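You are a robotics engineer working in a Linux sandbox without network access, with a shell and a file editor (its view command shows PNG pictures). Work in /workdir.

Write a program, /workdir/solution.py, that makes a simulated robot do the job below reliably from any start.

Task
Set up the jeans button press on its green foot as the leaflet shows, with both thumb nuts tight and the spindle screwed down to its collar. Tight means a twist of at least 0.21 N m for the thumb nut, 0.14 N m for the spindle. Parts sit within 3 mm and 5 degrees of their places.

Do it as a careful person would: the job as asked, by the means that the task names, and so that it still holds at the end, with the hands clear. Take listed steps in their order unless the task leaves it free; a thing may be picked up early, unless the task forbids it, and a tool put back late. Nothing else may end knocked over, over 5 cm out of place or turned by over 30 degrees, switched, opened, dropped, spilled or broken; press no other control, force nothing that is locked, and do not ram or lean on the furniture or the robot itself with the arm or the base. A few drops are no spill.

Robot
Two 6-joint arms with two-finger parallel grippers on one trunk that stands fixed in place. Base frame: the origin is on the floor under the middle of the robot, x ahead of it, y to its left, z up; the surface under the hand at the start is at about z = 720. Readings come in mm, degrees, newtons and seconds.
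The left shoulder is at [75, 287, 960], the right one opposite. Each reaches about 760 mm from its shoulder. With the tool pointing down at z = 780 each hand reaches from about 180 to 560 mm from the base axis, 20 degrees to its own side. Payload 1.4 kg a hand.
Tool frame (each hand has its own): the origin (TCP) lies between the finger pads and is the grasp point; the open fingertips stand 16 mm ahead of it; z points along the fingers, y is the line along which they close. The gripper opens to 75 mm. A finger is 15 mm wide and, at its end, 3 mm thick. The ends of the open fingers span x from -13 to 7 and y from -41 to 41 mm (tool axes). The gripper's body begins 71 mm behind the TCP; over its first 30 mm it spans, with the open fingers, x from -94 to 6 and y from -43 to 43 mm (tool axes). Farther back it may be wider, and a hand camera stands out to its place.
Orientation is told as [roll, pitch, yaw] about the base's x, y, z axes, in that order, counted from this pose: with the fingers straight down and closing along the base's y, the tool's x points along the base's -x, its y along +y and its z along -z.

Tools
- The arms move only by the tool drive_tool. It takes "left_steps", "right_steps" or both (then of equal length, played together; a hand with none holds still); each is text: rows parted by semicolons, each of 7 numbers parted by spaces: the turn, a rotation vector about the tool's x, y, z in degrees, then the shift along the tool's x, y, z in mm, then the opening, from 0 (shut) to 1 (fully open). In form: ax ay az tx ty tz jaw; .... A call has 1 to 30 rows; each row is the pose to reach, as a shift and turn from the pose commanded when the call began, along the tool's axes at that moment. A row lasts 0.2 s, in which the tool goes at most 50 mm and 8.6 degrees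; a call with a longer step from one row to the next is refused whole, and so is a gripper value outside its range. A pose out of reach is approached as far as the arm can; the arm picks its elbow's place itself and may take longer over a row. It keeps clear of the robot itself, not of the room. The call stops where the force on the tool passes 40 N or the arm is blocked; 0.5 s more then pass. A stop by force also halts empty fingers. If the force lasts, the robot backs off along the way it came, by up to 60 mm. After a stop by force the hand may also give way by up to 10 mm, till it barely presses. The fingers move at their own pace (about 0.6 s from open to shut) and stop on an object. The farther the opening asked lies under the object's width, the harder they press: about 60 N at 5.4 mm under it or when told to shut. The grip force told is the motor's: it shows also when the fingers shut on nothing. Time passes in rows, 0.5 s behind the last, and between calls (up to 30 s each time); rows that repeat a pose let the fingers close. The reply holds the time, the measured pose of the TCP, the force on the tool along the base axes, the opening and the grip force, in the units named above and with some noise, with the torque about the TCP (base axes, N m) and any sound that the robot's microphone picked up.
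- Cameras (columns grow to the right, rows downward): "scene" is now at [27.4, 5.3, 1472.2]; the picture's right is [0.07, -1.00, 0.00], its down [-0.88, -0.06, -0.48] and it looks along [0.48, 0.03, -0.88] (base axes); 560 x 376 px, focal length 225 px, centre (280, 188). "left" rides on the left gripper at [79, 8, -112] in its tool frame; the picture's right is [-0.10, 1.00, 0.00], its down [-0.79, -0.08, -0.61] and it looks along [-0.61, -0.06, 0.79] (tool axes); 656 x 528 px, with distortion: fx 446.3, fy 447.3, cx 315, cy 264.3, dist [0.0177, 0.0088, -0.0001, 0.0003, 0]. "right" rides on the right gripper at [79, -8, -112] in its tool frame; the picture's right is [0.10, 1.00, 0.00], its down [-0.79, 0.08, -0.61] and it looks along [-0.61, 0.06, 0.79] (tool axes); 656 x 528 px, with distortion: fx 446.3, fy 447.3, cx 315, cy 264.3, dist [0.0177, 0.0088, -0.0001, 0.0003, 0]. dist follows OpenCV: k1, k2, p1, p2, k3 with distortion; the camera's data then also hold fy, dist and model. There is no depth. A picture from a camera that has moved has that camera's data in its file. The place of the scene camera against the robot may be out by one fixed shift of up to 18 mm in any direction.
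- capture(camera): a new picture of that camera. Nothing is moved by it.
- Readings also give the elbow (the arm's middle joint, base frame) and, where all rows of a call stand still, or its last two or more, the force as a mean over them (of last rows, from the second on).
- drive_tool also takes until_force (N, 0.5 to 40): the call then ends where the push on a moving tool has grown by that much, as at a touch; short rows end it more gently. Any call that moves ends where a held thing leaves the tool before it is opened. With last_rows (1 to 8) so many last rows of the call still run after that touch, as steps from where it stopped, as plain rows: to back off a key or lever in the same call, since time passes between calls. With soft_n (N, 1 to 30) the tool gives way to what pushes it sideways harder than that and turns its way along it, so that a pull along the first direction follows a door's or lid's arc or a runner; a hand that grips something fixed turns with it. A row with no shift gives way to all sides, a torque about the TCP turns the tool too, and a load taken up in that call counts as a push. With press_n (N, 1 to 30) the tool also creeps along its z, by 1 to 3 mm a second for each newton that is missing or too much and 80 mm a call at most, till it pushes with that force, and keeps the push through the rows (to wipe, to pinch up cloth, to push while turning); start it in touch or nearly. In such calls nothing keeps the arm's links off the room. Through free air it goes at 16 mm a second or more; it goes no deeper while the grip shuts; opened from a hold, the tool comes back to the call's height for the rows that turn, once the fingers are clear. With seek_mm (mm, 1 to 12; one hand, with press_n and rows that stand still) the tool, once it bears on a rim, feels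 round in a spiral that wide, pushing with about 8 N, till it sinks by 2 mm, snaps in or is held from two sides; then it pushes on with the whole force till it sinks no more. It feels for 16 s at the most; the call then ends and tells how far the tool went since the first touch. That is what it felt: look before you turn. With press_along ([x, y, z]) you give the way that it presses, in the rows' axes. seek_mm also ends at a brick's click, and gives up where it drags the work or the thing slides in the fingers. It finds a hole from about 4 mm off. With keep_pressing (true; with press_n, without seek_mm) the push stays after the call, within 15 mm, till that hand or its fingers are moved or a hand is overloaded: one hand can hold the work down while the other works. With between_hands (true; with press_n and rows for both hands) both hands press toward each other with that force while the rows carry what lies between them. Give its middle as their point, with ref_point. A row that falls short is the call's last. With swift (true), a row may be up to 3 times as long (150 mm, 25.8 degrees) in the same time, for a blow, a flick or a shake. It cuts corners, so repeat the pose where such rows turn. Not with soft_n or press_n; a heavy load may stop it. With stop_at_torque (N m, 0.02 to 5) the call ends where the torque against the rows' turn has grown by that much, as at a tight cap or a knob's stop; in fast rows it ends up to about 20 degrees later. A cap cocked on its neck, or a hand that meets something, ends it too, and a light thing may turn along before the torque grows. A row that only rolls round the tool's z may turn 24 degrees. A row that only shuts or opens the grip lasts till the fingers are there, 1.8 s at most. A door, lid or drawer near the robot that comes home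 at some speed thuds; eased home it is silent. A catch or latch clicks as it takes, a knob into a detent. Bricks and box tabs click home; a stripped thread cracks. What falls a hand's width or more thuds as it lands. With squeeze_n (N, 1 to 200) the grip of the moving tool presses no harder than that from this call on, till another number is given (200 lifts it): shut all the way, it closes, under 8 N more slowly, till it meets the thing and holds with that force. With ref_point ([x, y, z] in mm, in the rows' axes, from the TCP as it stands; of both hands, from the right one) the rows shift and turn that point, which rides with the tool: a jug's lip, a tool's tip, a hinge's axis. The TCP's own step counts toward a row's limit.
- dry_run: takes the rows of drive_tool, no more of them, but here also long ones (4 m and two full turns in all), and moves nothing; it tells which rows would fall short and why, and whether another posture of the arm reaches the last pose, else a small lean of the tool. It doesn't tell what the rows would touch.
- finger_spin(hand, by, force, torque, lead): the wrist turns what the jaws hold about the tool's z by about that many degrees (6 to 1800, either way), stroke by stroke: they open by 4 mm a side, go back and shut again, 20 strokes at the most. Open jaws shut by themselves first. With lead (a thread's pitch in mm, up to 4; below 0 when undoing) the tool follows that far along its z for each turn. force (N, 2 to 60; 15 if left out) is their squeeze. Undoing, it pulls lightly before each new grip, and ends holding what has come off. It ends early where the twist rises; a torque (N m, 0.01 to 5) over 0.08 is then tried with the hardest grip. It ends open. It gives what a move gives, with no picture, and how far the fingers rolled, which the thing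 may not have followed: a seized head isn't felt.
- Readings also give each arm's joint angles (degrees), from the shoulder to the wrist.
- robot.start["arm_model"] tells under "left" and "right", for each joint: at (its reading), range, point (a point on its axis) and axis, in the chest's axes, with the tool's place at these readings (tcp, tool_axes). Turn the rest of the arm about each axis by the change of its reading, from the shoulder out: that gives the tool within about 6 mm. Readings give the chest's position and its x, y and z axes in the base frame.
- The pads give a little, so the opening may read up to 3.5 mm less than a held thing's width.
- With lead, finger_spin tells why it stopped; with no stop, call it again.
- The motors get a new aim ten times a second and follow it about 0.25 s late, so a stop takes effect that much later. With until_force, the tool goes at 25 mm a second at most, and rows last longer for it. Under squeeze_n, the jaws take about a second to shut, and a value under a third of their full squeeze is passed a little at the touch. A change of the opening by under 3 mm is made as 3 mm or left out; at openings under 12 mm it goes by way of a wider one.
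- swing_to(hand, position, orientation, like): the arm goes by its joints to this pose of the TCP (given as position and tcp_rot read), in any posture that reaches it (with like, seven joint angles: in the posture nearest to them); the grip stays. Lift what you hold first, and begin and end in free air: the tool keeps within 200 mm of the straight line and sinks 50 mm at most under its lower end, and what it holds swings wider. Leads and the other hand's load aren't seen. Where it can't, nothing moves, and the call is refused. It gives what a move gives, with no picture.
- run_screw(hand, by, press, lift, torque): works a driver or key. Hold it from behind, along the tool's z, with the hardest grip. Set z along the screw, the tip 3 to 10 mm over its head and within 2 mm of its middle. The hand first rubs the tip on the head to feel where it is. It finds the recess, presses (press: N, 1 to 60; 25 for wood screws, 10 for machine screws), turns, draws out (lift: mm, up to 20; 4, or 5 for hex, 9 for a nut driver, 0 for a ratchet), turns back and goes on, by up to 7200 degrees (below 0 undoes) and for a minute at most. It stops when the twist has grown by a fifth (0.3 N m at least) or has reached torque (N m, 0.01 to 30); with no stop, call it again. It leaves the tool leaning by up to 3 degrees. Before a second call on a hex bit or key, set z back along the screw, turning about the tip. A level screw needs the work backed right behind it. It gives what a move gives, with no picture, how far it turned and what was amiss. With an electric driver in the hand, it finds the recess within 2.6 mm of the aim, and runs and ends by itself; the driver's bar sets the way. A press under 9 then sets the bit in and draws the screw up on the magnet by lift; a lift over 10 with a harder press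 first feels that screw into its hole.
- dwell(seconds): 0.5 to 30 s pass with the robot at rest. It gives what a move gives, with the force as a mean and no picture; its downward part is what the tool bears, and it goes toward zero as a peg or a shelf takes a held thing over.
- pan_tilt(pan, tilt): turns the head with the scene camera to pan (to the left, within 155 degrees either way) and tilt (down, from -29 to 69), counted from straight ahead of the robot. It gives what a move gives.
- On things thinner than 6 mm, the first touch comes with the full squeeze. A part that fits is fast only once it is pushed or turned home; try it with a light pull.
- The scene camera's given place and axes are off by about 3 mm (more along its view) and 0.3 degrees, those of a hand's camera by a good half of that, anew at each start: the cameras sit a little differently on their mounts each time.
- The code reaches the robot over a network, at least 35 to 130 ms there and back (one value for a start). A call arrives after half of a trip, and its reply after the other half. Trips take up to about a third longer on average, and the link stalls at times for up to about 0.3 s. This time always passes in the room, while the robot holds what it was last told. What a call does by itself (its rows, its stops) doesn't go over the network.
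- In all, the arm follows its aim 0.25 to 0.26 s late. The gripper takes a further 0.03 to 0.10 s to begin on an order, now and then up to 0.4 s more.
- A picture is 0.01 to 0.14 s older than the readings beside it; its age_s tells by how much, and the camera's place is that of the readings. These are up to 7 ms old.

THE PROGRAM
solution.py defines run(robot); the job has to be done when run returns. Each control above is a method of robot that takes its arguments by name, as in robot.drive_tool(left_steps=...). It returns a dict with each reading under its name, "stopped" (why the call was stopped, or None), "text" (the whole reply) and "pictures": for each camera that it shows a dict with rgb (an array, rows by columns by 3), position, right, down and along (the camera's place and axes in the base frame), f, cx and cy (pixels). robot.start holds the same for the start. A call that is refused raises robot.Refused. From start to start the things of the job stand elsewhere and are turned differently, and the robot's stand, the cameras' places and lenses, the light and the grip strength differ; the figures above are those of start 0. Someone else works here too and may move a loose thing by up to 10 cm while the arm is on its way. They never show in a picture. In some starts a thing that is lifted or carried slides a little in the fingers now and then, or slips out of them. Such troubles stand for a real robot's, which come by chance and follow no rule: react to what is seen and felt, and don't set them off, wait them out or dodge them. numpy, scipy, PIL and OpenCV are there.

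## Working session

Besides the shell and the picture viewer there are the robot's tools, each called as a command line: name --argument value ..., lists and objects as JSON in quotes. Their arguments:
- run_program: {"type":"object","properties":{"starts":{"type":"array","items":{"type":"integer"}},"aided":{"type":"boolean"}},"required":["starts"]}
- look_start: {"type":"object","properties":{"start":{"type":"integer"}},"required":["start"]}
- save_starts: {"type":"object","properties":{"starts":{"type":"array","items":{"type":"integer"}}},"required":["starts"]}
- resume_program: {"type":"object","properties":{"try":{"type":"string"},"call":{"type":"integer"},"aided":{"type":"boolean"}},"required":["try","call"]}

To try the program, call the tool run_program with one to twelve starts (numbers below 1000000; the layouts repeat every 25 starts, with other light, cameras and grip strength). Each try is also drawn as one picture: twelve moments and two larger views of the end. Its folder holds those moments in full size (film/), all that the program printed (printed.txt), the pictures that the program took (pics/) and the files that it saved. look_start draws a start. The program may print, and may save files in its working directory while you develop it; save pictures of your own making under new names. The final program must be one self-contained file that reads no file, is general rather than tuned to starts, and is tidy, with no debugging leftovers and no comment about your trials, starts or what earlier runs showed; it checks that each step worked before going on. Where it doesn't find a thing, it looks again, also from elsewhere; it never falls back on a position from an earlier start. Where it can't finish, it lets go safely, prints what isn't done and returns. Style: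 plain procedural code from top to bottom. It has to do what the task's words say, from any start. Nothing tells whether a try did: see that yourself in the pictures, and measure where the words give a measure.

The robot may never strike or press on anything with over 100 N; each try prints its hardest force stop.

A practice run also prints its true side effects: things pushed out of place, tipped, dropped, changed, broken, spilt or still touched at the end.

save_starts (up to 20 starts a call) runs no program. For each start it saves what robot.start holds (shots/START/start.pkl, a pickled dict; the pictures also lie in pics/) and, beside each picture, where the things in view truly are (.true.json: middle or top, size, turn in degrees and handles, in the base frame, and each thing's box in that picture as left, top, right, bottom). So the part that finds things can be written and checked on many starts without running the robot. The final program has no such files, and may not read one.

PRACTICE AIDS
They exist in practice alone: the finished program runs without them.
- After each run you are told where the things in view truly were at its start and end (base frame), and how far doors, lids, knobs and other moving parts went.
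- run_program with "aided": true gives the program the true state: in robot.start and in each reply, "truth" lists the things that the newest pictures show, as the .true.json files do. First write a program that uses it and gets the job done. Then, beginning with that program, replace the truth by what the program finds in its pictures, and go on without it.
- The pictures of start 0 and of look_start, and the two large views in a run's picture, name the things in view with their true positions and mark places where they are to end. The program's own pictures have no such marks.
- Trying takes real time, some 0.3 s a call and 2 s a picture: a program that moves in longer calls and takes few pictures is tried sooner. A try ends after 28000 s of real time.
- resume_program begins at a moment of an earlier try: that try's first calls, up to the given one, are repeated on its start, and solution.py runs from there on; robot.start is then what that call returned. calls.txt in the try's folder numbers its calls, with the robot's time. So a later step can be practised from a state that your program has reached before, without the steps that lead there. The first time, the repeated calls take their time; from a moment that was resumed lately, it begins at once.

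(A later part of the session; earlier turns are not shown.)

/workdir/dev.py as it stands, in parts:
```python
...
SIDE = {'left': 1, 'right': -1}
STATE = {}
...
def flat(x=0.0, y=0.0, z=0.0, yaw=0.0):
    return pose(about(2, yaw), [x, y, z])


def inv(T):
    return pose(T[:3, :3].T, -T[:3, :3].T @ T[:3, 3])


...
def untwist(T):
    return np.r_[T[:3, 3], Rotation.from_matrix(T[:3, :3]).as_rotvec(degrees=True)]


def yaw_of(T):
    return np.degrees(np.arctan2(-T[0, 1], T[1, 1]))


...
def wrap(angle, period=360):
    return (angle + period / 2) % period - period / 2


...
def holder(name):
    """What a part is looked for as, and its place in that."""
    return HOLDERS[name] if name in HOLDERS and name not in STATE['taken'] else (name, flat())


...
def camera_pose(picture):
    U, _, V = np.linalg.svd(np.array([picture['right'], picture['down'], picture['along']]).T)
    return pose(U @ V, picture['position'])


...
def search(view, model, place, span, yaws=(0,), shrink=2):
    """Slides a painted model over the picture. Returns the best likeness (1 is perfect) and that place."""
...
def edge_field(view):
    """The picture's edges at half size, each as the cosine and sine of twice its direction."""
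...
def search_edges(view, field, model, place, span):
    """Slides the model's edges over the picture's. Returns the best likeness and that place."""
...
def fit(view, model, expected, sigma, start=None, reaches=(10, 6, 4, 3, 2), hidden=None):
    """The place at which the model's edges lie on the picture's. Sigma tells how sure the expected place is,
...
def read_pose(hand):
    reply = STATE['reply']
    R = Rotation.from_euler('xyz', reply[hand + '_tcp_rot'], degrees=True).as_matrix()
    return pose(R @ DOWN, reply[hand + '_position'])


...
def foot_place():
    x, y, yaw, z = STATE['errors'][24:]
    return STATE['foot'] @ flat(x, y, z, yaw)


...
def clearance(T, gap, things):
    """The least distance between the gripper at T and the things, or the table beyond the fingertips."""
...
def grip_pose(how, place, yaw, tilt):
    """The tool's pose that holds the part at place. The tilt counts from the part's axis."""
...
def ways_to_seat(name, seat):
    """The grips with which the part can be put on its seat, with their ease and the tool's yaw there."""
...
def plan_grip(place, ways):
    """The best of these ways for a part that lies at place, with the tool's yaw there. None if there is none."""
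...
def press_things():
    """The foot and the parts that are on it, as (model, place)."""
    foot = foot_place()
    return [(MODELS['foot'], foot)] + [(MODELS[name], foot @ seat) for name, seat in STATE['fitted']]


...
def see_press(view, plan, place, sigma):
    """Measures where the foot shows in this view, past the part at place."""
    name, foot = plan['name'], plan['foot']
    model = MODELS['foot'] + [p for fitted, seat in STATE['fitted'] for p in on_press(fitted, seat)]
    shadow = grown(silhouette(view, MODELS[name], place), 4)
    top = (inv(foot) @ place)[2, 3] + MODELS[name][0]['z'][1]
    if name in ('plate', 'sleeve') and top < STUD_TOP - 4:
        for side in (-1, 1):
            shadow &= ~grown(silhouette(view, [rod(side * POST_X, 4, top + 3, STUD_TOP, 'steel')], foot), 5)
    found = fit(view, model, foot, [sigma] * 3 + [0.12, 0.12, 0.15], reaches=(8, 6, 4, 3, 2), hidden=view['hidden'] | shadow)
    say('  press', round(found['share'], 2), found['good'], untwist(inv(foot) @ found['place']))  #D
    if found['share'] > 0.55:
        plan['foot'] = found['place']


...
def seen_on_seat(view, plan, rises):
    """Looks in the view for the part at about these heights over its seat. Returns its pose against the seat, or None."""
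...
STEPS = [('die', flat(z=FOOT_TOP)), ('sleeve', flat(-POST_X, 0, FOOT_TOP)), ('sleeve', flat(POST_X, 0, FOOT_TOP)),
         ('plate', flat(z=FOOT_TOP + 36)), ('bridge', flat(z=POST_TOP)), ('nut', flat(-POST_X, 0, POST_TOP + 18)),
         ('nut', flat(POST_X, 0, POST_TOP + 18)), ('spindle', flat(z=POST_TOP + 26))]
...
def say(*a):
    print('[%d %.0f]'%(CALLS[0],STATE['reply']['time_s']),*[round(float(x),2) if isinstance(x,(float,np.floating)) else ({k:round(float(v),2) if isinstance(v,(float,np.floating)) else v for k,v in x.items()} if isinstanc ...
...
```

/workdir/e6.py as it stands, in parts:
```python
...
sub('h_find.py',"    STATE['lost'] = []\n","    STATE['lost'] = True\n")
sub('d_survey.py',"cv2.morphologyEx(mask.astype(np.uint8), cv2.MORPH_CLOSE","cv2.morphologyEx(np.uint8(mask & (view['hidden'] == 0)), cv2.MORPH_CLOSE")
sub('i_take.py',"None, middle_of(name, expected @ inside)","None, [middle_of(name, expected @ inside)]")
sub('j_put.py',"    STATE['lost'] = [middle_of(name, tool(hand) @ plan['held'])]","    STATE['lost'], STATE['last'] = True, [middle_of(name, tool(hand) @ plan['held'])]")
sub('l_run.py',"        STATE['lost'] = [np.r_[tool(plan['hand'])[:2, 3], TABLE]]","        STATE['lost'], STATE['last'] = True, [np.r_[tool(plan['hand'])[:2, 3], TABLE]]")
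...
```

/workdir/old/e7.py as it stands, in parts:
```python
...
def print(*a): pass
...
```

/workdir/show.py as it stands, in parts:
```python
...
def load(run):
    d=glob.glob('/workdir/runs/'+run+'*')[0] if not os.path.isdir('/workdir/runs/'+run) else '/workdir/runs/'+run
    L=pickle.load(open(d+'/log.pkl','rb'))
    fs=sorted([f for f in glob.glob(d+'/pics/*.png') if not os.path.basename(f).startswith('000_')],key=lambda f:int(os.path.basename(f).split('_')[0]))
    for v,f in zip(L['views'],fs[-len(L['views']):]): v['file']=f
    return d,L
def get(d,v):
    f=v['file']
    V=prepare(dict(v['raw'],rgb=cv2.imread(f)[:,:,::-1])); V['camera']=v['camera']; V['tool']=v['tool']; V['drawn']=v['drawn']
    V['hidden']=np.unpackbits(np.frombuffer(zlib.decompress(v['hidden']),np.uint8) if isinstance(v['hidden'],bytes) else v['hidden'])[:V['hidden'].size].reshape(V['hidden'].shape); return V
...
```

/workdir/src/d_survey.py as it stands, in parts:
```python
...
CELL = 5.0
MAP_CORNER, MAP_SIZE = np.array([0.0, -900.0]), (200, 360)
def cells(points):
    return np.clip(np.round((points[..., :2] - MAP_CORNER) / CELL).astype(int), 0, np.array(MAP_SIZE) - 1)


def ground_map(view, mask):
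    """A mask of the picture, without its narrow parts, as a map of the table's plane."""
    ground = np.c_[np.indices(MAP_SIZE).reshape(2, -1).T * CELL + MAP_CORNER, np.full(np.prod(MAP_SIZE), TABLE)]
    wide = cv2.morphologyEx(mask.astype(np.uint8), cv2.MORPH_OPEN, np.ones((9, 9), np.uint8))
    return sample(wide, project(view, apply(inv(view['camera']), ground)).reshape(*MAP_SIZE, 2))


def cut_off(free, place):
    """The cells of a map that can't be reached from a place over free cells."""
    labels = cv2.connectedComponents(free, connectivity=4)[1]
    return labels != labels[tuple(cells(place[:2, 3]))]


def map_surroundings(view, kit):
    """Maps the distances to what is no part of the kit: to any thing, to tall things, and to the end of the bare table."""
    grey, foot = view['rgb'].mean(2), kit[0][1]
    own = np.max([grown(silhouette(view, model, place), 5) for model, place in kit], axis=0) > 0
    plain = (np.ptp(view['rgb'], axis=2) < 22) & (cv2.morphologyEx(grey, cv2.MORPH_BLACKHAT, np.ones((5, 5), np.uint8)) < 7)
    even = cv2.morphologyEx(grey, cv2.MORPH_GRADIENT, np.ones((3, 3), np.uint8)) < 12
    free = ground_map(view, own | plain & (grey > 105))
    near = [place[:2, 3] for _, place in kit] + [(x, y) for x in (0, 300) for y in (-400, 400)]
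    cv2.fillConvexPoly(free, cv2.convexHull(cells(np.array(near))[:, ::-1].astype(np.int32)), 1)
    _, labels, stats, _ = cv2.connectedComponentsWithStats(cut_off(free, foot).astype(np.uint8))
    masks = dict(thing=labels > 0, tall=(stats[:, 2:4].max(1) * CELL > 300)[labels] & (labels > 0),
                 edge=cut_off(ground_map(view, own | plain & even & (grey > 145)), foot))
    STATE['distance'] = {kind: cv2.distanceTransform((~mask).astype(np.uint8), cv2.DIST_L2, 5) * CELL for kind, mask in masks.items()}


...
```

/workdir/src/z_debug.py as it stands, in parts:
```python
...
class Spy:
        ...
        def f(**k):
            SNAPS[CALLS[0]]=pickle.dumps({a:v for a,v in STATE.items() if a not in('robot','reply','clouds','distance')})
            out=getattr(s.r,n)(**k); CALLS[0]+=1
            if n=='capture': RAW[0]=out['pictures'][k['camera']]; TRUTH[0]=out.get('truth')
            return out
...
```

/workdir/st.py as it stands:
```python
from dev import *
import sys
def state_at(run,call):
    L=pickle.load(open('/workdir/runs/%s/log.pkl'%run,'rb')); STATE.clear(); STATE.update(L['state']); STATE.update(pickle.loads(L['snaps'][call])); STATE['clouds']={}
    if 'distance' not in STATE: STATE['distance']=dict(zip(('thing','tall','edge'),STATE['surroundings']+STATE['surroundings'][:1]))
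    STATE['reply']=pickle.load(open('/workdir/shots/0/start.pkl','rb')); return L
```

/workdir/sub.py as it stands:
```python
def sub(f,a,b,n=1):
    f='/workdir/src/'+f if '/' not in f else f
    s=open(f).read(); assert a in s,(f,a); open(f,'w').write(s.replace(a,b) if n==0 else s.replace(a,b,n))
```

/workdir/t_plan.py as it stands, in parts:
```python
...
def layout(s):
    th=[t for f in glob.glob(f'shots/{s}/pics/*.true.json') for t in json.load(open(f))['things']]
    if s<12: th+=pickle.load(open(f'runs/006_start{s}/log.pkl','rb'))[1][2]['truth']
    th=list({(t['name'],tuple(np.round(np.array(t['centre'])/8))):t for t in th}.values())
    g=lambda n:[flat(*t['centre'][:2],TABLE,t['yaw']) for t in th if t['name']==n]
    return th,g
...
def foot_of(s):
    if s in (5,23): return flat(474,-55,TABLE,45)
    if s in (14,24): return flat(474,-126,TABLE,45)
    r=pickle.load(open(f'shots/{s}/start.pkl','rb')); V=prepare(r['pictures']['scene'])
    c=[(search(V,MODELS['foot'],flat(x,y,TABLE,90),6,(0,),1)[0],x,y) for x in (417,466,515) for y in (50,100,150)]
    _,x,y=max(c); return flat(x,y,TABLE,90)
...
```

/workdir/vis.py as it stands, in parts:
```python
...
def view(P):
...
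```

View /workdir/v/a.png

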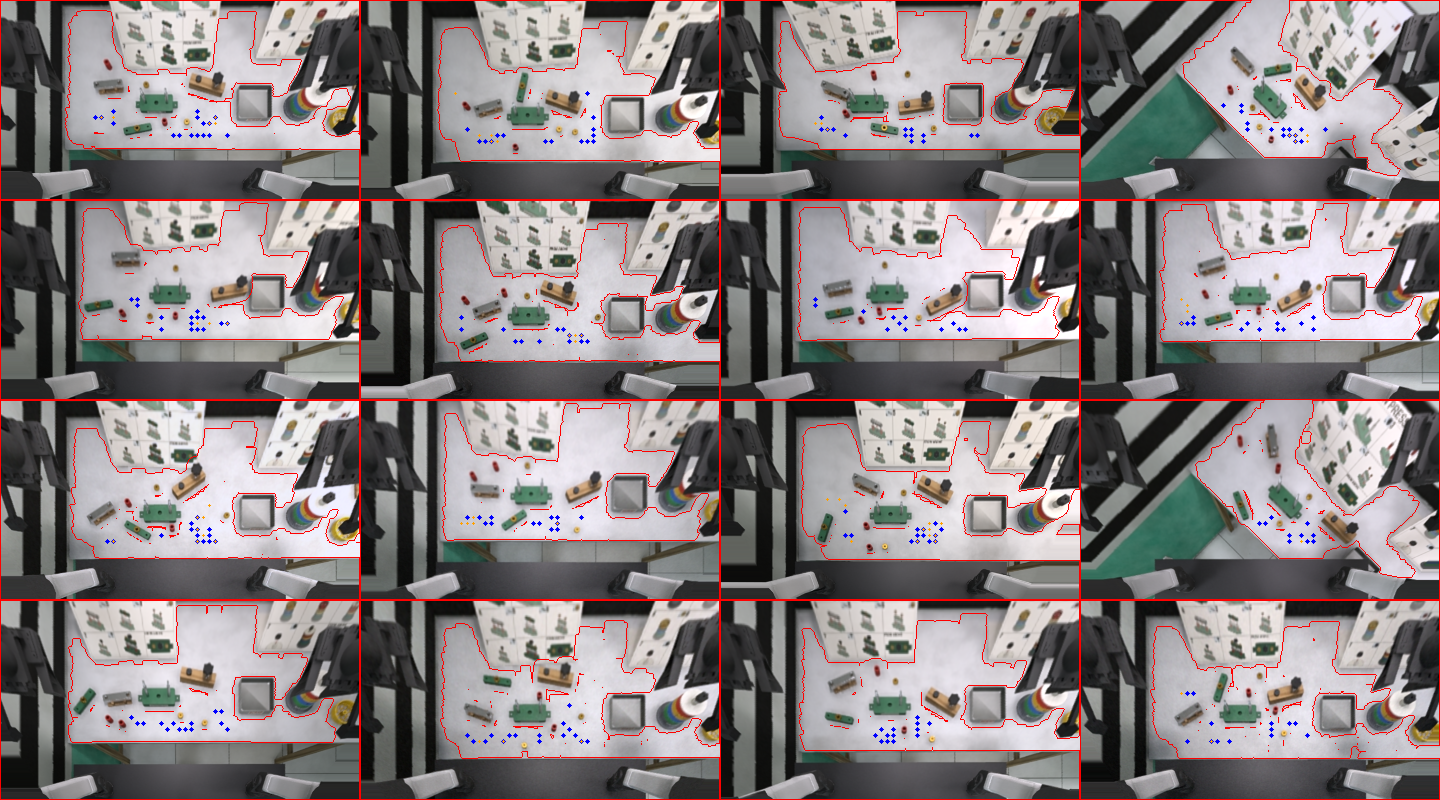

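```bash
cd /workdir; cat > e9.py <<'E'
from sub import sub
sub('d_survey.py','''def cut_off(free, place):
    """The cells of a map that can't be reached from a place over free cells."""
    labels = cv2.connectedComponents(free, connectivity=4)[1]
    return labels != labels[tuple(cells(place[:2, 3]))]
''','''def cut_off(free, place, length):
    """The patches of a map, from some length on, that can't be reached from a place over free cells."""
    labels = cv2.connectedComponents(free, connectivity=4)[1]
    _, labels, stats, _ = cv2.connectedComponentsWithStats(np.uint8(labels != labels[tuple(cells(place[:2, 3]))]))
    return (stats[:, 2:4].max(1) * CELL > length)[labels] & (labels > 0)
''')
sub('d_survey.py','''    _, labels, stats, _ = cv2.connectedComponentsWithStats(cut_off(free, foot).astype(np.uint8))
    masks = dict(thing=labels > 0, tall=(stats[:, 2:4].max(1) * CELL > 300)[labels] & (labels > 0),
                 edge=cut_off(ground_map(view, own | plain & even & (grey > 145)), foot))
''','''    masks = dict(thing=cut_off(free, foot, 0), tall=cut_off(free, foot, 300),
                 edge=cut_off(ground_map(view, own | plain & even & (grey > 145)), foot, 100))
''')
E
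python3 e9.py; python3 build.py; grep -n "TROUBLE\|strokes\| press \| seen " runs/043_start6/debug.txt | tail -42 | cut -c1-200 | head -24; grep -n "errors\|  foot" runs/043_start6/debug.txt | cut -c1-260
```

```text
2049 lines
254:[399 582]   seen nut 0.21 25 [-0.9 -0.7  7.6  0.6  0.1 -0. ] TRUE [([517.0, -2.0, 845.0], 140.0, 0)]
255:[399 582] TROUBLE nut it is not to be seen in its place [([517.0, -2.0, 845.0], 140.0, 0), ([649.0, 21.0, 728.0], -150.0, 0)]
256:[402 588]   press 0.69 219 [-0.3 -0.7  1.4  0.1  0.1  0.1]
257:[402 588]   seen nut 0.86 102 [0.3 0.4 7.8 0.1 0.1 0. ] TRUE [([517.0, -2.0, 845.0], 140.0, 0)]
258:[402 588] strokes left 35 36.79 -103.21
259:[405 594]   press 0.24 81 [-0.5 -1.2  0.1  0.   0.  -0. ]
260:[405 594]   seen nut 0.21 25 [-0.9 -0.7  7.3  0.7  0.5 -0. ] TRUE [([517.0, -2.0, 845.0], 140.0, 0)]
261:[407 595]   press 0.24 83 [-0.5 -1.   0.1  0.   0.  -0. ]
262:[407 595]   seen nut 0.18 21 [-1.4 -0.4  8.4 -0.  -1.   0. ] TRUE [([517.0, -2.0, 845.0], 140.0, 0)]
263:[407 595] TROUBLE nut it is not to be seen in its place [([517.0, -2.0, 845.0], 140.0, 0), ([649.0, 21.0, 728.0], -150.0, 0)]
264:[410 600]   press 0.71 219 [-0.4 -0.9  1.   0.1  0.1  0.1]
265:[410 600]   seen nut 0.85 100 [0.5 0.7 8.3 0.1 0.1 0. ] TRUE [([517.0, -2.0, 845.0], 140.0, 0)]
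266:[410 600] strokes left 35 36.79 -103.21
267:[413 606]   press 0.26 89 [-1.1  0.2  0.7 -0.  -0.1  0. ]
268:[413 606]   seen nut 0.78 92 [-3.9 -2.1 10.6 -0.3 -0.6  0. ] TRUE [([517.0, -2.0, 845.0], 140.0, 0)]
269:[415 608]   press 0.21 74 [-0.9  0.2  0.5 -0.  -0.1  0. ]
270:[415 608]   seen nut 0.77 91 [-3.9 -1.9 10.7 -0.3 -0.5  0. ] TRUE [([517.0, -2.0, 845.0], 140.0, 0)]
271:[415 608] TROUBLE nut it is not to be seen in its place [([517.0, -2.0, 845.0], 140.0, 0), ([649.0, 21.0, 728.0], -150.0, 0)]
272:[418 613]   press 0.7 216 [-0.1 -0.6  1.   0.   0.1  0.1]
273:[418 613]   seen nut 0.82 97 [0.4 0.5 8.  0.2 0.  0. ] TRUE [([517.0, -2.0, 845.0], 140.0, 0)]
274:[418 613] strokes left 35 36.79 -103.21
275:[421 618]   press 0.19 60 [-0.9 -0.6 -0.1  0.   0.  -0. ]
276:[421 618]   seen nut 0.25 29 [-2.9 -1.7 10.3 -0.2 -0.7  0. ] TRUE [([517.0, -2.0, 845.0], 140.0, 0)]
277:[423 620]   press 0.22 72 [-0.8 -0.8  0.1  0.   0.   0. ]
1:[10 15]   foot left 0.86 572 [-13.8  -3.    5.1  -1.    4.6   3.1]
2:[13 19]   foot left 0.85 548 [ 3.  -1.  -0.9 -0.2 -0.3 -0. ]
3:[16 24]   foot left 0.85 475 [-1.   0.6  0.3  0.2 -0.2 -0.2]
4:[19 28]   foot left 0.74 489 [-1.1  0.7  1.3  0.   0.  -0.1]
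5:[22 33]   foot left 0.92 605 [-2.1  0.3  1.2  0.2  0.4  0.3]
6:[25 38]   foot left 0.88 562 [ 0.9 -0.5 -0.8  0.4  0.   0.3]
7:[30 48]   foot right 0.83 553 [ -3.6 -16.6   1.8  -0.9  -0.2   0.9]
8:[33 52]   foot right 0.9 598 [-0.2  0.9  2.8 -0.2 -0.6  0.1]
9:[36 56]   foot right 0.91 598 [-2.2 -0.1 -1.3  0.2 -0.  -0.2]
10:[39 60]   foot right 0.89 582 [-0.7 -0.5  0.2  0.1 -0.  -0.1]
11:[42 65]   foot right 0.77 487 [-0.4 -0.5 -0.8  0.5 -0.1 -0.1]
12:[45 69]   foot right 0.82 439 [ 1.   2.4 -1.3  0.2  0.1  0.2]
14:[46 73] errors [-0.  -0.3 -0.2  3.7  2.7 -3.1  0.1 -0.3  2.1 -0.3  0.2  0.2  1.1 -0.3  0.3  0.9  0.1 -1.6  3.9 -1.5 -0.5  0.  -0.1 -0.2 12.5 10.   0.7 -0.4] foot [505.3  60.1 719.6]
```

```bash
cd /workdir; cat > e9.py <<'E'
from sub import sub
sub('j_put.py','''    found = fit(view, model, foot, [sigma] * 3 + [0.12, 0.12, 0.15], reaches=(8, 6, 4, 3, 2), hidden=view['hidden'] | shadow)
''','''    hidden, turning = view['hidden'] | shadow, [0.12, 0.12, 0.15]
    found = fit(view, model, foot, [sigma] * 3 + turning, reaches=(8, 6, 4, 3, 2), hidden=hidden)
    if found['share'] <= 0.55:
        start = search_edges(view, edge_field(dict(view, hidden=hidden)), model, foot, 44)[1]
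        found = fit(view, model, foot, [4] * 3 + turning, start, hidden=hidden)
        say('  press wide', untwist(inv(foot) @ start))  #D
''')
E
python3 e9.py; python3 build.py; cat > t_wide.py <<'E'
from show import *
from st import state_at
import dev
r=sys.argv[1]; d,L=load(r)
for c in map(int,sys.argv[2:]):
    v=min(L['views'],key=lambda v:abs(v['call']-c)); V=get(d,v); V['drawn']=[]
    state_at(r,v['call']-1); name,seat=STEPS[len(STATE['fitted'])]
    plan=dict(name=name,seat=seat,foot=foot_place())
    print(c,name); seen_on_seat(V,plan,[7])
E
python3 t_wide.py 043_start6 405 407 413 415 421 423 402
```

```text
2054 lines
405 nut
[0 0]   press wide [-0.9 -6.3  0.   0.   0.   0. ]
[0 0]   press 0.78 267 [-3.4 -3.9  3.1 -0.   0.1 -0.1]
[0 0]   seen nut 0.76 90 [-1.1  0.4  7.4 -0.7 -0.2 -0. ] TRUE []
407 nut
[0 0]   press wide [-0.9 -6.3  0.   0.   0.   0. ]
[0 0]   press 0.78 267 [-3.4 -3.8  3.   0.   0.1 -0. ]
[0 0]   seen nut 0.74 87 [-1.1  0.4  7.3 -0.7 -0.2 -0. ] TRUE []
413 nut
[0 0]   press wide [-0.9 -5.2  0.   0.   0.   0. ]
[0 0]   press 0.75 261 [-2.9 -3.1  3.  -0.   0.1 -0. ]
[0 0]   seen nut 0.76 90 [-1.   0.5  7.3 -0.6 -0.5 -0. ] TRUE []
415 nut
[0 0]   press wide [-0.9 -5.2  0.   0.   0.   0. ]
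[0 0]   press 0.75 260 [-2.9 -3.   3.   0.   0.1 -0.1]
[0 0]   seen nut 0.77 91 [-1.   0.5  7.3 -0.5 -0.5 -0. ] TRUE []
421 nut
[0 0]   press wide [-1.7 -5.4  0.   0.   0.   0. ]
[0 0]   press 0.8 268 [-3.4 -3.4  2.5  0.   0.1 -0.1]
[0 0]   seen nut 0.78 92 [-0.9  0.3  7.2 -0.5 -0.6 -0. ] TRUE []
423 nut
[0 0]   press wide [-1.7 -5.4  0.   0.   0.   0. ]
[0 0]   press 0.82 274 [-3.5 -3.5  2.5  0.   0.1 -0.1]
[0 0]   seen nut 0.77 91 [-0.9  0.2  7.2 -0.6 -0.6 -0. ] TRUE []
402 nut
[0 0]   press 0.69 219 [-0.3 -0.7  1.4  0.1  0.1  0.1]
[0 0]   seen nut 0.86 102 [ 0.1  0.2  7.5  0.   0.1 -0. ] TRUE []
```

```bash
cd /workdir; cat > t_off.py <<'E'
import re,glob,sys,numpy as np
for d in sorted(glob.glob('runs/%s*'%sys.argv[1])):
    L=open(d+'/debug.txt').read().splitlines(); out=[]; new=False
    for l in L:
        if '] plan {' in l or '] strokes' in l:
            new=True; m=re.search(r"'name': '(\w+)'.*?'hand': '(\w)\w+', 'tilt': (-?\d+)",l); tag=(m[1][:3]+m[2]+m[3]) if m else 'S'+l.split()[3][0]+l.split()[4]
        m=re.search(r'  press ([\d.]+) (\d+) \[(.*)\]',l)
        if m and new:
            v=np.array(m[3].split(),float); out.append('%s %.1f(%s)'%(tag,np.linalg.norm(v[:3]),m[1][1:3])); new=False
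    print(d[5:],'  '.join(out[:9]))
E
python3 t_off.py 04[13]
```

```text
041_start12 diel30 1.2(.7)  slel30 1.7(.7)  slel30 1.0(.8)  slel30 0.9(.7)  slel30 1.1(.7)  slel30 0.9(.7)  slel30 1.1(.8)  slel30 1.0(.8)  slel30 1.0(.8)
041_start13 dier45 1.6(.7)  slel30 0.6(.7)  slel35 1.8(.8)
041_start14 dier20 0.9(.8)  sler45 1.8(.7)  slel45 0.6(.7)  slel45 2.2(.7)  plal20 1.4(.4)  brir35 1.6(.6)  nutr15 1.0(.7)  nutr15 0.2(.8)  Sr15 0.7(.7)
041_start15 diel45 1.5(.7)  sler30 2.1(.8)  slel30 1.2(.8)  plal15 1.9(.8)  bril15 1.4(.8)  nutr15 2.0(.7)  Sr5 1.3(.7)  nutl15 2.0(.6)  Sl15 1.0(.7)
041_start16 dier20 0.8(.8)  sler30 1.1(.7)  sler30 1.1(.8)  slel40 1.6(.8)  plal35 1.7(.7)  bril30 2.8(.7)  nutr25 2.1(.7)  Sr25 1.4(.8)  nutl40 0.8(.6)
041_start17 dier20 1.1(.8)  slel30 0.9(.7)  sler30 0.3(.3)  plal35 2.0(.8)  bril20 1.0(.8)  nutr15 1.4(.7)  Sr30 1.4(.7)
041_start18 diel50 1.9(.7)  slel30 1.2(.7)  slel20 0.9(.8)  slel30 1.8(.7)  plal15 1.4(.5)  bril25 3.4(.7)  nutl25 2.2(.7)  Sl25 1.3(.8)  nutl15 2.2(.7)
041_start19 diel20 1.2(.8)  sler30 2.3(.8)  slel15 1.2(.7)  plal15 0.9(.5)  bril25 2.4(.8)  nutr30 2.6(.7)  Sl25 1.4(.8)  nutl30 1.3(.7)  Sl15 1.4(.7)
041_start20 dier45 0.8(.7)  sler30 1.9(.8)  slel25 1.7(.8)  plal20 0.5(.4)  bril35 2.0(.8)  nutl45 1.6(.7)  Sl50 2.4(.7)  Sl50 2.5(.8)  Sl50 2.6(.8)
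041_start21 dier20 1.6(.8)  sler30 2.2(.8)  slel30 1.4(.8)  slel30 1.5(.8)  plal15 1.0(.8)  bril15 2.3(.8)  nutl15 1.3(.8)  Sl15 0.9(.6)  Sl15 0.9(.7)
041_start22 dier20 1.1(.8)  sler30 2.6(.7)  slel30 2.1(.8)  plal15 1.2(.8)  bril20 1.0(.7)  nutr15 0.4(.7)  Sr15 0.7(.8)  nutl15 2.6(.7)  Sl15 1.2(.8)
041_start23 dier20 1.6(.8)  slel30 0.5(.7)  slel30 1.8(.7)  plar45 2.5(.6)  brir15 1.8(.7)  nutr15 1.2(.6)  Sr15 1.0(.7)  nutr35 1.5(.6)  Sr35 1.9(.6)
043_start1 diel55 2.0(.7)  sler30 1.5(.7)  slel30 1.4(.7)  plal15 1.8(.8)  bril15 3.0(.6)  nutl15 2.0(.6)  Sl15 1.6(.7)
043_start10 diel55 2.1(.7)  diel20 1.6(.8)  sler30 2.7(.8)  slel30 2.2(.7)  plal15 0.5(.4)  bril30 1.8(.7)  nutr35 2.1(.8)  Sr55 1.6(.8)
043_start12 diel55 2.2(.7)  sler30 2.5(.7)  slel30 1.7(.8)  plal15 1.7(.8)  brir30 1.1(.7)  nutl15 0.6(.8)  Sl15 0.4(.7)
043_start13 diel55 2.2(.7)  slel40 0.4(.7)  slel30 1.5(.7)  plal35 0.5(.8)  bril45 1.8(.6)  nutl40 2.0(.7)  Sl40 1.5(.8)
043_start17 diel50 1.2(.8)  slel30 0.4(.7)  sler30 2.4(.7)  plal30 1.1(.8)  bril20 1.0(.8)  nutr15 1.4(.7)  Sr30 2.2(.6)
043_start2 diel55 1.4(.8)  slel30 1.2(.7)  sler25 1.2(.7)  plal15 0.5(.8)  bril15 1.7(.7)  nutr15 2.8(.8)  Sr5 2.1(.6)
043_start24 dier5 2.7(.8)  sler35 1.2(.7)
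043_start4 diel55 2.8(.6)  slel20 0.5(.7)  slel35 3.0(.8)  plal5 1.0(.9)  bril15 0.5(.8)  nutl20 2.5(.8)  Sl15 0.9(.8)
043_start5 dier20 1.2(.8)  slel30 2.7(.6)  slel30 1.2(.6)  plal30 1.6(.8)
043_start6 diel55 1.8(.7)  slel30 1.6(.7)  slel30 2.1(.7)  plal15 1.0(.5)  bril25 1.0(.3)  nutl35 1.6(.7)  Sl35 1.1(.1)  Sl35 1.4(.2)  Sl35 1.0(.2)
043_start7 diel55 1.5(.8)  slel30 0.9(.7)  slel30 1.3(.7)  plal20 1.1(.8)  bril20 1.4(.8)  nutr15 2.5(.9)  Sr15 0.9(.7)
043_start9 diel55 2.0(.8)  slel30 1.9(.7)  slel30 1.5(.7)  plal35 1.1(.7)  bril35 1.7(.7)  nutr35 1.0(.7)  Sr40 1.8(.7)
```

```bash
cd /workdir; cat t_plan2.py; grep -n "in hand\|TROUBLE\|plan \|lined" runs/043_start10/debug.txt | head -50 | cut -c1-190
```

```text
from t_plan import *
import time
_r=pickle.load(open('shots/0/start.pkl','rb')); STATE['reply']=_r; STATE['mount']={h:inv(read_pose(h))@camera_pose(_r['pictures'][h]) for h in SIDE}; STATE['tried']=[]
for s in map(int,sys.argv[1:]) if len(sys.argv)>1 else range(25):
    STATE.update(errors=np.zeros(28),clouds={},fitted=[],foot=foot_of(s),surroundings=[np.full(MAP_SIZE,500.)]*2,taken=set())
    th,g=layout(s); d,sp=g('cup die')[0],g('spindle')[0]; way=(sp[:3,3]-d[:3,3])/85
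    B=flat(*(d[:3,3]+45*way),np.degrees(np.arctan2(way[1],way[0])))
    STATE['loose']=[(1,'bridge',T) for T in g('bridge')]+[(1,'sleeve',T) for T in g('spring sleeve')]+[(1,'nut',T) for T in g('thumb nut')]+[(1,'block',B)]+[(1,'rest',T) for T in g('punch plate')]
    out='%2d'%s
    for name,seat,_ in STEPS:
        seen_as,inside=holder(name); c=[x for x in STATE['loose'] if x[1]==seen_as]
        if not c: continue
        ways=ways_to_seat(name,seat)
        ps=[(plan_take(name,x[2]@inside,ways),x) for x in c]
        p,x=max(ps,key=lambda p:(p[0] or {'ease':0})['ease'])
        out+=' %s:%s'%(name[:3],'%s%d/%.2f'%(p['hand'][0],p['tilt'],p['ease']) if p else 'NONE')
        if p and name=='die': out+='(%d)'%wrap(p['seat_yaw']-yaw_of(foot_place()),180)
        if p and ('down' in p or p['how'] is not GRIPS[name]): out+='[%d,%d,%d>%s]'%(p['how']['width'],p['how']['shift'],p['how']['roll'],p['down'][:2,3].round() if 'down' in p else '')
        if p and best_viewpoint(p['hand'],apply(x[2],[0,0,15]),p['yaw'],5,890) is None: out+='NOVIEW'
        if name!='die': STATE['loose']=[y for y in STATE['loose'] if y is not x]
        STATE['fitted'].append((name,seat)); STATE['taken'].add(name)
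    print(out,flush=True)
16:[47 72] plan {'name': 'die', 'hand': 'left', 'tilt': 55, 'ease': 0.5, 'seat_yaw': 361.54, 'yaw': -50.0} [28, 3, 0, 0.0, 0.0, 5.0]
23:[61 94]   in hand die 0.64 58 [ 2.1  0.8 -0.1  0.6 -1.5  0. ] y 0.8
24:[64 98]   in hand die 0.68 62 [ 0.2  0.  -0.  -0.  -0.1 -0. ] y 0.7
27:[68 103]   in hand die 0.56 50 [-0.1 -0.  -0.  -0.  -0.1 -0. ] y 0.7
29:[68 103]    lined [-0.1 -1.6  0.7 -0.   0.  -0.3]
31:[72 108]   in hand die 0.45 65 [-4.8 -0.7 -0.9 -2.6  8.6 -0. ] y 1.7
33:[72 108]    lined [ 6.9 -3.9  4.1 -0.1 -1.3 -0.2]
34:[72 108] TROUBLE die it does not come in line with its place [([515.0, 53.0, 756.0], -21.0, 2), ([497.0, -167.0, 738.0], -62.0, 0)]
35:[75 113]   in hand die 0.46 43 [ 2.8  1.1  1.6  2.6 -7.7  0.1] y 1.7
38:[79 118]   in hand die 0.55 61 [-5.5 -3.3 -0.9 -1.2  6.9  0. ] y 0.6
40:[79 118]    lined [10.7 -0.4  4.2 -0.2 -1.1 -0.2]
42:[82 122]   in hand die 0.64 58 [ 6.9  2.8  1.6  1.2 -7.8  0.2] y 0.8
44:[82 122]    lined [-9.  -0.6 -2.2  0.3  1.1 -0.1]
45:[82 122] TROUBLE die it does not come in line with its place [([523.0, 51.0, 761.0], -21.0, 6), ([497.0, -167.0, 738.0], -62.0, 0)]
46:[85 127]   in hand die 0.67 60 [ 0.6  0.  -0.1 -0.1 -0.3  0. ] y 0.6
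55:[104 164] plan {'name': 'die', 'hand': 'left', 'tilt': 20, 'ease': 0.74, 'seat_yaw': 361.54, 'yaw': 309.96} [28, 3, 0, 0.0, 0.0, 5.0]
60:[118 190]   in hand die 0.72 55 [ 1.1 -0.1 -0.1 -0.4 -0.6 -0. ] y 0.7
61:[121 195]   in hand die 0.91 68 [-0.1 -0.  -0.  -0.1 -0.1 -0. ] y 0.6
64:[125 200]   in hand die 0.83 62 [-0.1  0.1  0.1 -0.1 -0.1 -0. ] y 0.7
66:[125 200]    lined [ 0.7 -1.3  2.9 -0.1  0.1 -0.3]
68:[129 204]   in hand die 0.84 64 [ 0.1 -0.  -0.  -0.1 -0.1 -0. ] y 0.7
70:[129 204]    lined [-1.5 -1.5  1.3 -0.1  0.1  0.1]
73:[136 213]   in hand die 0.61 46 [ 0.   0.2  0.1  0.  -0.2  0. ] y 0.8
80:[143 222] plan {'name': 'sleeve', 'hand': 'right', 'tilt': 30, 'ease': 0.87, 'seat_yaw': 391.54, 'yaw': 40.0} [26, 23, 0, 0.0, 0.0, 5.0]
85:[159 246]   in hand sleeve 0.68 69 [-0.7  1.1  0.1  0.5 -0.4  0. ] y -0.0
86:[162 250]   in hand sleeve 0.75 76 [ 0.2  0.1 -0.2 -0.   0.  -0. ] y -0.1
89:[165 253]   in hand sleeve 0.78 80 [-0. -0.  0. -0. -0.  0.] y -0.1
91:[165 253]    lined [0.  0.1 0.1 0.  0.  0.2]
94:[171 260]   in hand sleeve 0.73 74 [-0.  -0.   0.   0.   0.1  0. ] y -0.1
96:[171 260]    lined [-0.3  0.9  5.  -0.  -0.   0.3]
99:[188 281]   in hand sleeve 0.46 47 [-0.3 -0.2  0.3  0.   0.1  0. ] y -0.1
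106:[195 290] plan {'name': 'sleeve', 'hand': 'left', 'tilt': 30, 'ease': 0.87, 'seat_yaw': 341.54, 'yaw': 0.0} [26, 23, 0, 0.0, 0.0, 5.0]
111:[208 310]   in hand sleeve 0.82 90 [ 0.6  0.7  0.4  0.2 -0.6 -0. ] y 0.8
112:[211 314]   in hand sleeve 0.76 83 [ 0.1 -0.  -0.1  0.1 -0.1 -0. ] y 0.8
115:[215 318]   in hand sleeve 0.69 76 [ 0. -0. -0.  0. -0. -0.] y 0.8
117:[215 318]    lined [ 0.2 -1.1  1.6 -0.1 -0.  -0. ]
120:[220 324]   in hand sleeve 0.75 83 [ 0.1 -0.  -0.2 -0.   0.2 -0. ] y 0.8
122:[220 324]    lined [-0.3  0.4  1.2  0.  -0.  -0.1]
125:[237 345]   in hand sleeve 0.45 49 [-0.3  0.   0.3 -0.1  0.2  0. ] y 0.8
132:[244 353] plan {'name': 'plate', 'hand': 'left', 'tilt': 15, 'ease': 0.28, 'seat_yaw': 271.54, 'yaw': 291.0} [35, 1.5, 180, 0.0, 24, 17.0]
139:[259 376]   in hand plate 0.88 176 [-0.7 -0.9 -0.4  0.7 -0.5  0.3] y -2.3
140:[262 381]   in hand plate 0.8 156 [ 0.1 -0.  -0.  -0.5  0.1  0. ] y -2.3
143:[266 386]   in hand plate 0.84 160 [ 0.1  0.   0.  -0.1 -0.  -0. ] y -2.3
145:[266 386]    lined [-2.1  3.1 -3.5  0.   0.1  0.1]
147:[269 389]   in hand plate 0.81 149 [ 0.  -0.   0.  -0.1 -0.   0. ] y -2.3
149:[269 389]    lined [ 0.1 -0.2  1.5 -0.1  0.1 -0. ]
152:[274 395]   in hand plate 0.84 146 [-0.1 -0.  -0.   0.1 -0.  -0. ] y -2.3
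154:[274 395]    lined [-0.2  0.3 -1.   0.  -0.   0.2]
157:[286 410]   in hand plate 0.71 109 [-0.1 -0.1 -0.1  0.1 -0.4  0.1] y -2.3
164:[293 418] plan {'name': 'bridge', 'hand': 'left', 'tilt': 30, 'ease': 0.67, 'seat_yaw': 271.54, 'yaw': 285.0} [32, 4, 180, 0.0, 0.0, 5.0]
```

```bash
cd /workdir; sed -i "s/surroundings=\[np.full(MAP_SIZE,500.)\]\*2/distance={k:np.full(MAP_SIZE,500.) for k in ('thing','tall','edge')}/" t_plan2.py t_plan.py; (time python3 t_plan2.py > v/plan_before.txt) 2>&1 | grep real; cat v/plan_before.txt
```

```text
real	1m50.893s
 0 die:l55/0.49(80) sle:l30/0.87 sle:l30/0.87 pla:l15/0.78 bri:l15/0.87 nut:r15/0.95 nut:l35/0.80 spi:r25/0.89
 1 die:l55/0.50(-90) sle:l30/0.87 sle:l30/0.84 pla:l20/0.57 bri:l25/0.74 nut:l15/0.94 nut:l15/0.95 spi:r35/0.82
 2 die:l55/0.49(-90) sle:l30/0.87 sle:r25/0.84 pla:l15/0.81 bri:l15/0.40 nut:l15/0.96 nut:l25/0.88 spi:r25/0.89
 3 die:l55/0.50(-90) sle:l30/0.87 sle:l40/0.78 pla:l35/0.58 bri:l35/0.68 nut:l45/0.69 nut:l40/0.71 spi:r35/0.76
 4 die:l55/0.51(-90) sle:l30/0.87 sle:l30/0.86 pla:l5/0.50 bri:l25/0.73 nut:l25/0.88 nut:l45/0.68 spi:l40/0.75
 5 die:r50/0.44(-90) sle:l30/0.87 sle:l30/0.86 pla:l30/0.20[35,0,-24>] bri:r35/0.00[28,0,0>[318. 116.]] nut:r15/0.98 nut:r35/0.77 spi:r25/0.86
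 6 die:l55/0.50(-90) sle:l30/0.87 sle:l30/0.87 pla:l20/0.11[35,0,24>] bri:l35/0.47 nut:r30/0.72 nut:l50/0.39 spi:r35/0.76
 7 die:l55/0.49(-90) sle:l30/0.87 sle:l30/0.87 pla:l15/0.81 bri:l15/0.75 nut:r15/0.96 nut:l15/0.93 spi:r25/0.88
 8 die:l55/0.49(-90) sle:l30/0.87 sle:l20/0.83 pla:l15/0.82 bri:l15/0.77 nut:r15/0.96 nut:r30/0.72 spi:r25/0.88
 9 die:l55/0.50(-90) sle:r30/0.87 sle:l30/0.87 pla:l35/0.65 bri:l35/0.63 nut:r30/0.72 nut:l50/0.56 spi:r35/0.78
10 die:l55/0.50(-90) sle:r30/0.87 sle:l30/0.87 pla:l15/0.28[35,0,24>] bri:l35/0.65 nut:r30/0.71 nut:r50/0.25 spi:r35/0.77
11 die:l55/0.50(-90) sle:l30/0.87 sle:l30/0.87 pla:l35/0.59 bri:l40/0.64 nut:l30/0.81 nut:l15/0.94 spi:r45/0.74
12 die:l55/0.49(-90) sle:l30/0.86 sle:l30/0.87 pla:l15/0.79 bri:r30/0.81 nut:l15/0.95 nut:l40/0.76 spi:r30/0.83
13 die:l55/0.50(-90) sle:l35/0.82 pla:l35/0.42 bri:l35/0.69 nut:l45/0.70 nut:l45/0.60 spi:r35/0.77
14 die:r5/0.48(-90) sle:l40/0.79 sle:r45/0.75 pla:l30/0.17[35,0,-24>] bri:r40/0.73 nut:r15/0.98 nut:r20/0.89 spi:r20/0.91
15 die:l50/0.49(-90) sle:r30/0.87 sle:r25/0.85 pla:l15/0.80 bri:l15/0.33 nut:r15/0.96 nut:l15/0.94 spi:r30/0.86
16 die:l55/0.50(-90) sle:r30/0.87 sle:l35/0.82 pla:l25/0.74 bri:l25/0.72 nut:l20/0.89 nut:l35/0.75 spi:r30/0.85
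17 die:l50/0.49(-90) sle:r30/0.87 sle:l15/0.76 pla:l25/0.49 bri:l15/0.85 nut:r15/0.96 nut:l30/0.79 spi:r25/0.88
18 die:l55/0.50(-90) sle:l30/0.87 sle:l25/0.85 pla:l15/0.27[35,0,24>] bri:l30/0.55 nut:l30/0.81 nut:l15/0.94 spi:r45/0.73
19 die:l55/0.50(-90) sle:l30/0.87 sle:l15/0.82 pla:l15/0.27[35,0,24>] bri:l25/0.78 nut:l30/0.77 nut:l35/0.43 spi:l30/0.82
20 die:r55/0.49(-90) sle:l30/0.87 sle:l25/0.84 pla:l20/0.27[35,0,24>] bri:l35/0.70 nut:r30/0.72 nut:l20/0.85 spi:r45/0.72
21 die:l55/0.50(-90) sle:r30/0.86 sle:l30/0.87 pla:l15/0.80 bri:l15/0.89 nut:l15/0.98 nut:l40/0.76 spi:r30/0.82
22 die:l50/0.49(-90) sle:r30/0.87 sle:l30/0.87 pla:l15/0.80 bri:r35/0.73 nut:r15/0.96 nut:r40/0.73 spi:r25/0.86
23 die:l55/0.53(-90) sle:l30/0.87 sle:l30/0.87 pla:r45/0.20[32,57,0>] bri:l25/0.01[32,0,0>[347.  92.]] nut:r15/0.98 nut:r35/0.77 spi:r25/0.89
24 die:r5/0.48(-90) sle:r35/0.81 sle:NONE pla:r50/0.07[32,48,0>] bri:r25/0.85 nut:r15/0.98 nut:r20/0.89 spi:r20/0.86
```

```bash
cd /workdir; cat > t_die2.py <<'E'
from t_plan import *
_r=pickle.load(open('shots/0/start.pkl','rb')); STATE['reply']=_r; STATE['mount']={h:inv(read_pose(h))@camera_pose(_r['pictures'][h]) for h in SIDE}; STATE['tried']=[]
for s in map(int,sys.argv[1:]):
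    STATE.update(errors=np.zeros(28),clouds={},fitted=[],foot=foot_of(s),distance={k:np.full(MAP_SIZE,500.) for k in ('thing','tall','edge')},taken=set())
    th,g=layout(s); d,sp=g('cup die')[0],g('spindle')[0]; way=(sp[:3,3]-d[:3,3])/85
    B=flat(*(d[:3,3]+45*way),np.degrees(np.arctan2(way[1],way[0])))
    STATE['loose']=[(1,'bridge',T) for T in g('bridge')]+[(1,'sleeve',T) for T in g('spring sleeve')]+[(1,'nut',T) for T in g('thumb nut')]+[(1,'block',B)]+[(1,'rest',T) for T in g('punch plate')]
    name,seat,_=STEPS[0]; place=B@holder(name)[1]; print(s,foot_place()[:2,3],place[:2,3])
    for h in SIDE:
        o=''
        for w in ways_to_seat(name,seat):
            if w['hand']==h:
                p=plan_grip(place,[w]); T=grip_pose(w['how'],foot_place()@flat(z=3)@seat,w['seat_yaw'],w['tilt'])
                o+=' %d:%.2f/%.2f(y%d c%.0f)'%(w['tilt'],w['ease'],p['ease'] if p else 0,wrap(w['seat_yaw']-yaw_of(foot_place()),180),clearance(T,33,press_things()))
        print('  ',h,o)
E
python3 t_die2.py 0 2 10 22
```

```text
0 [417.  50.] [437.  -98.4]
   left  5:0.69/0.00(y-90 c4) 10:0.68/0.00(y-90 c4) 15:0.71/0.00(y-90 c4) 20:0.74/0.38(y-90 c4) 25:0.65/0.37(y-90 c4) 30:0.65/0.38(y-90 c4) 35:0.59/0.35(y-90 c4) 40:0.56/0.36(y-90 c4) 45:0.64/0.45(y-90 c6) 50:0.63/0.48(y-90 c7) 55:0.60/0.49(y80 c6)
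   right  5:0.42/0.31(y-90 c4) 10:0.63/0.42(y-90 c4) 15:0.70/0.43(y-90 c4) 20:0.73/0.43(y-90 c4) 25:0.64/0.37(y-90 c4) 30:0.64/0.37(y-90 c4) 35:0.58/0.34(y-90 c4) 40:0.55/0.34(y-90 c4) 45:0.63/0.43(y-90 c6) 50:0.62/0.46(y-90 c7) 55:0.57/0.46(y80 c6)
2 [417.  50.] [496.  -80.9]
   left  5:0.69/0.00(y-90 c4) 10:0.68/0.00(y-90 c4) 15:0.71/0.00(y-90 c4) 20:0.74/0.00(y-90 c4) 25:0.65/0.21(y-90 c4) 30:0.65/0.36(y-90 c4) 35:0.59/0.35(y-90 c4) 40:0.56/0.35(y-90 c4) 45:0.64/0.44(y-90 c6) 50:0.64/0.48(y-90 c7) 55:0.60/0.49(y-90 c7)
   right  5:0.42/0.20(y-90 c4) 10:0.63/0.42(y-90 c4) 15:0.70/0.43(y-90 c4) 20:0.73/0.43(y-90 c4) 25:0.64/0.37(y-90 c4) 30:0.64/0.37(y-90 c4) 35:0.58/0.34(y-90 c4) 40:0.55/0.34(y-90 c4) 45:0.63/0.42(y-90 c6) 50:0.63/0.46(y-90 c7) 55:0.59/0.47(y-90 c7)
10 [515.  50.] [ 477. -129.]
   left  10:0.36/0.00(y-90 c4) 15:0.72/0.00(y-90 c4) 20:0.75/0.00(y-90 c4) 25:0.66/0.00(y-90 c4) 30:0.66/0.27(y-90 c4) 35:0.59/0.35(y-90 c4) 40:0.56/0.36(y-90 c4) 45:0.65/0.45(y-90 c6) 50:0.64/0.49(y-90 c7) 55:0.61/0.50(y-90 c7)
   right  25:0.30/0.17(y-80 c3) 30:0.62/0.36(y-90 c4) 35:0.58/0.35(y-90 c4) 40:0.55/0.35(y-90 c4) 45:0.64/0.44(y-90 c6) 50:0.63/0.49(y-90 c7) 55:0.60/0.49(y-90 c7)
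22 [417.  50.] [ 453.1 -129.9]
   left  5:0.69/0.00(y-90 c4) 10:0.68/0.00(y-90 c4) 15:0.71/0.00(y-90 c4) 20:0.74/0.00(y-90 c4) 25:0.65/0.19(y-90 c4) 30:0.65/0.38(y-90 c4) 35:0.59/0.35(y-90 c4) 40:0.56/0.36(y-90 c4) 45:0.64/0.45(y-90 c6) 50:0.64/0.49(y-90 c7) 55:0.37/0.31(y80 c6)
   right  5:0.42/0.31(y-90 c4) 10:0.63/0.42(y-90 c4) 15:0.70/0.43(y-90 c4) 20:0.73/0.43(y-90 c4) 25:0.64/0.37(y-90 c4) 30:0.64/0.37(y-90 c4) 35:0.58/0.35(y-90 c4) 40:0.55/0.35(y-90 c4) 45:0.63/0.43(y-90 c6) 50:0.63/0.47(y-90 c7) 55:0.37/0.28(y-80 c6)
```

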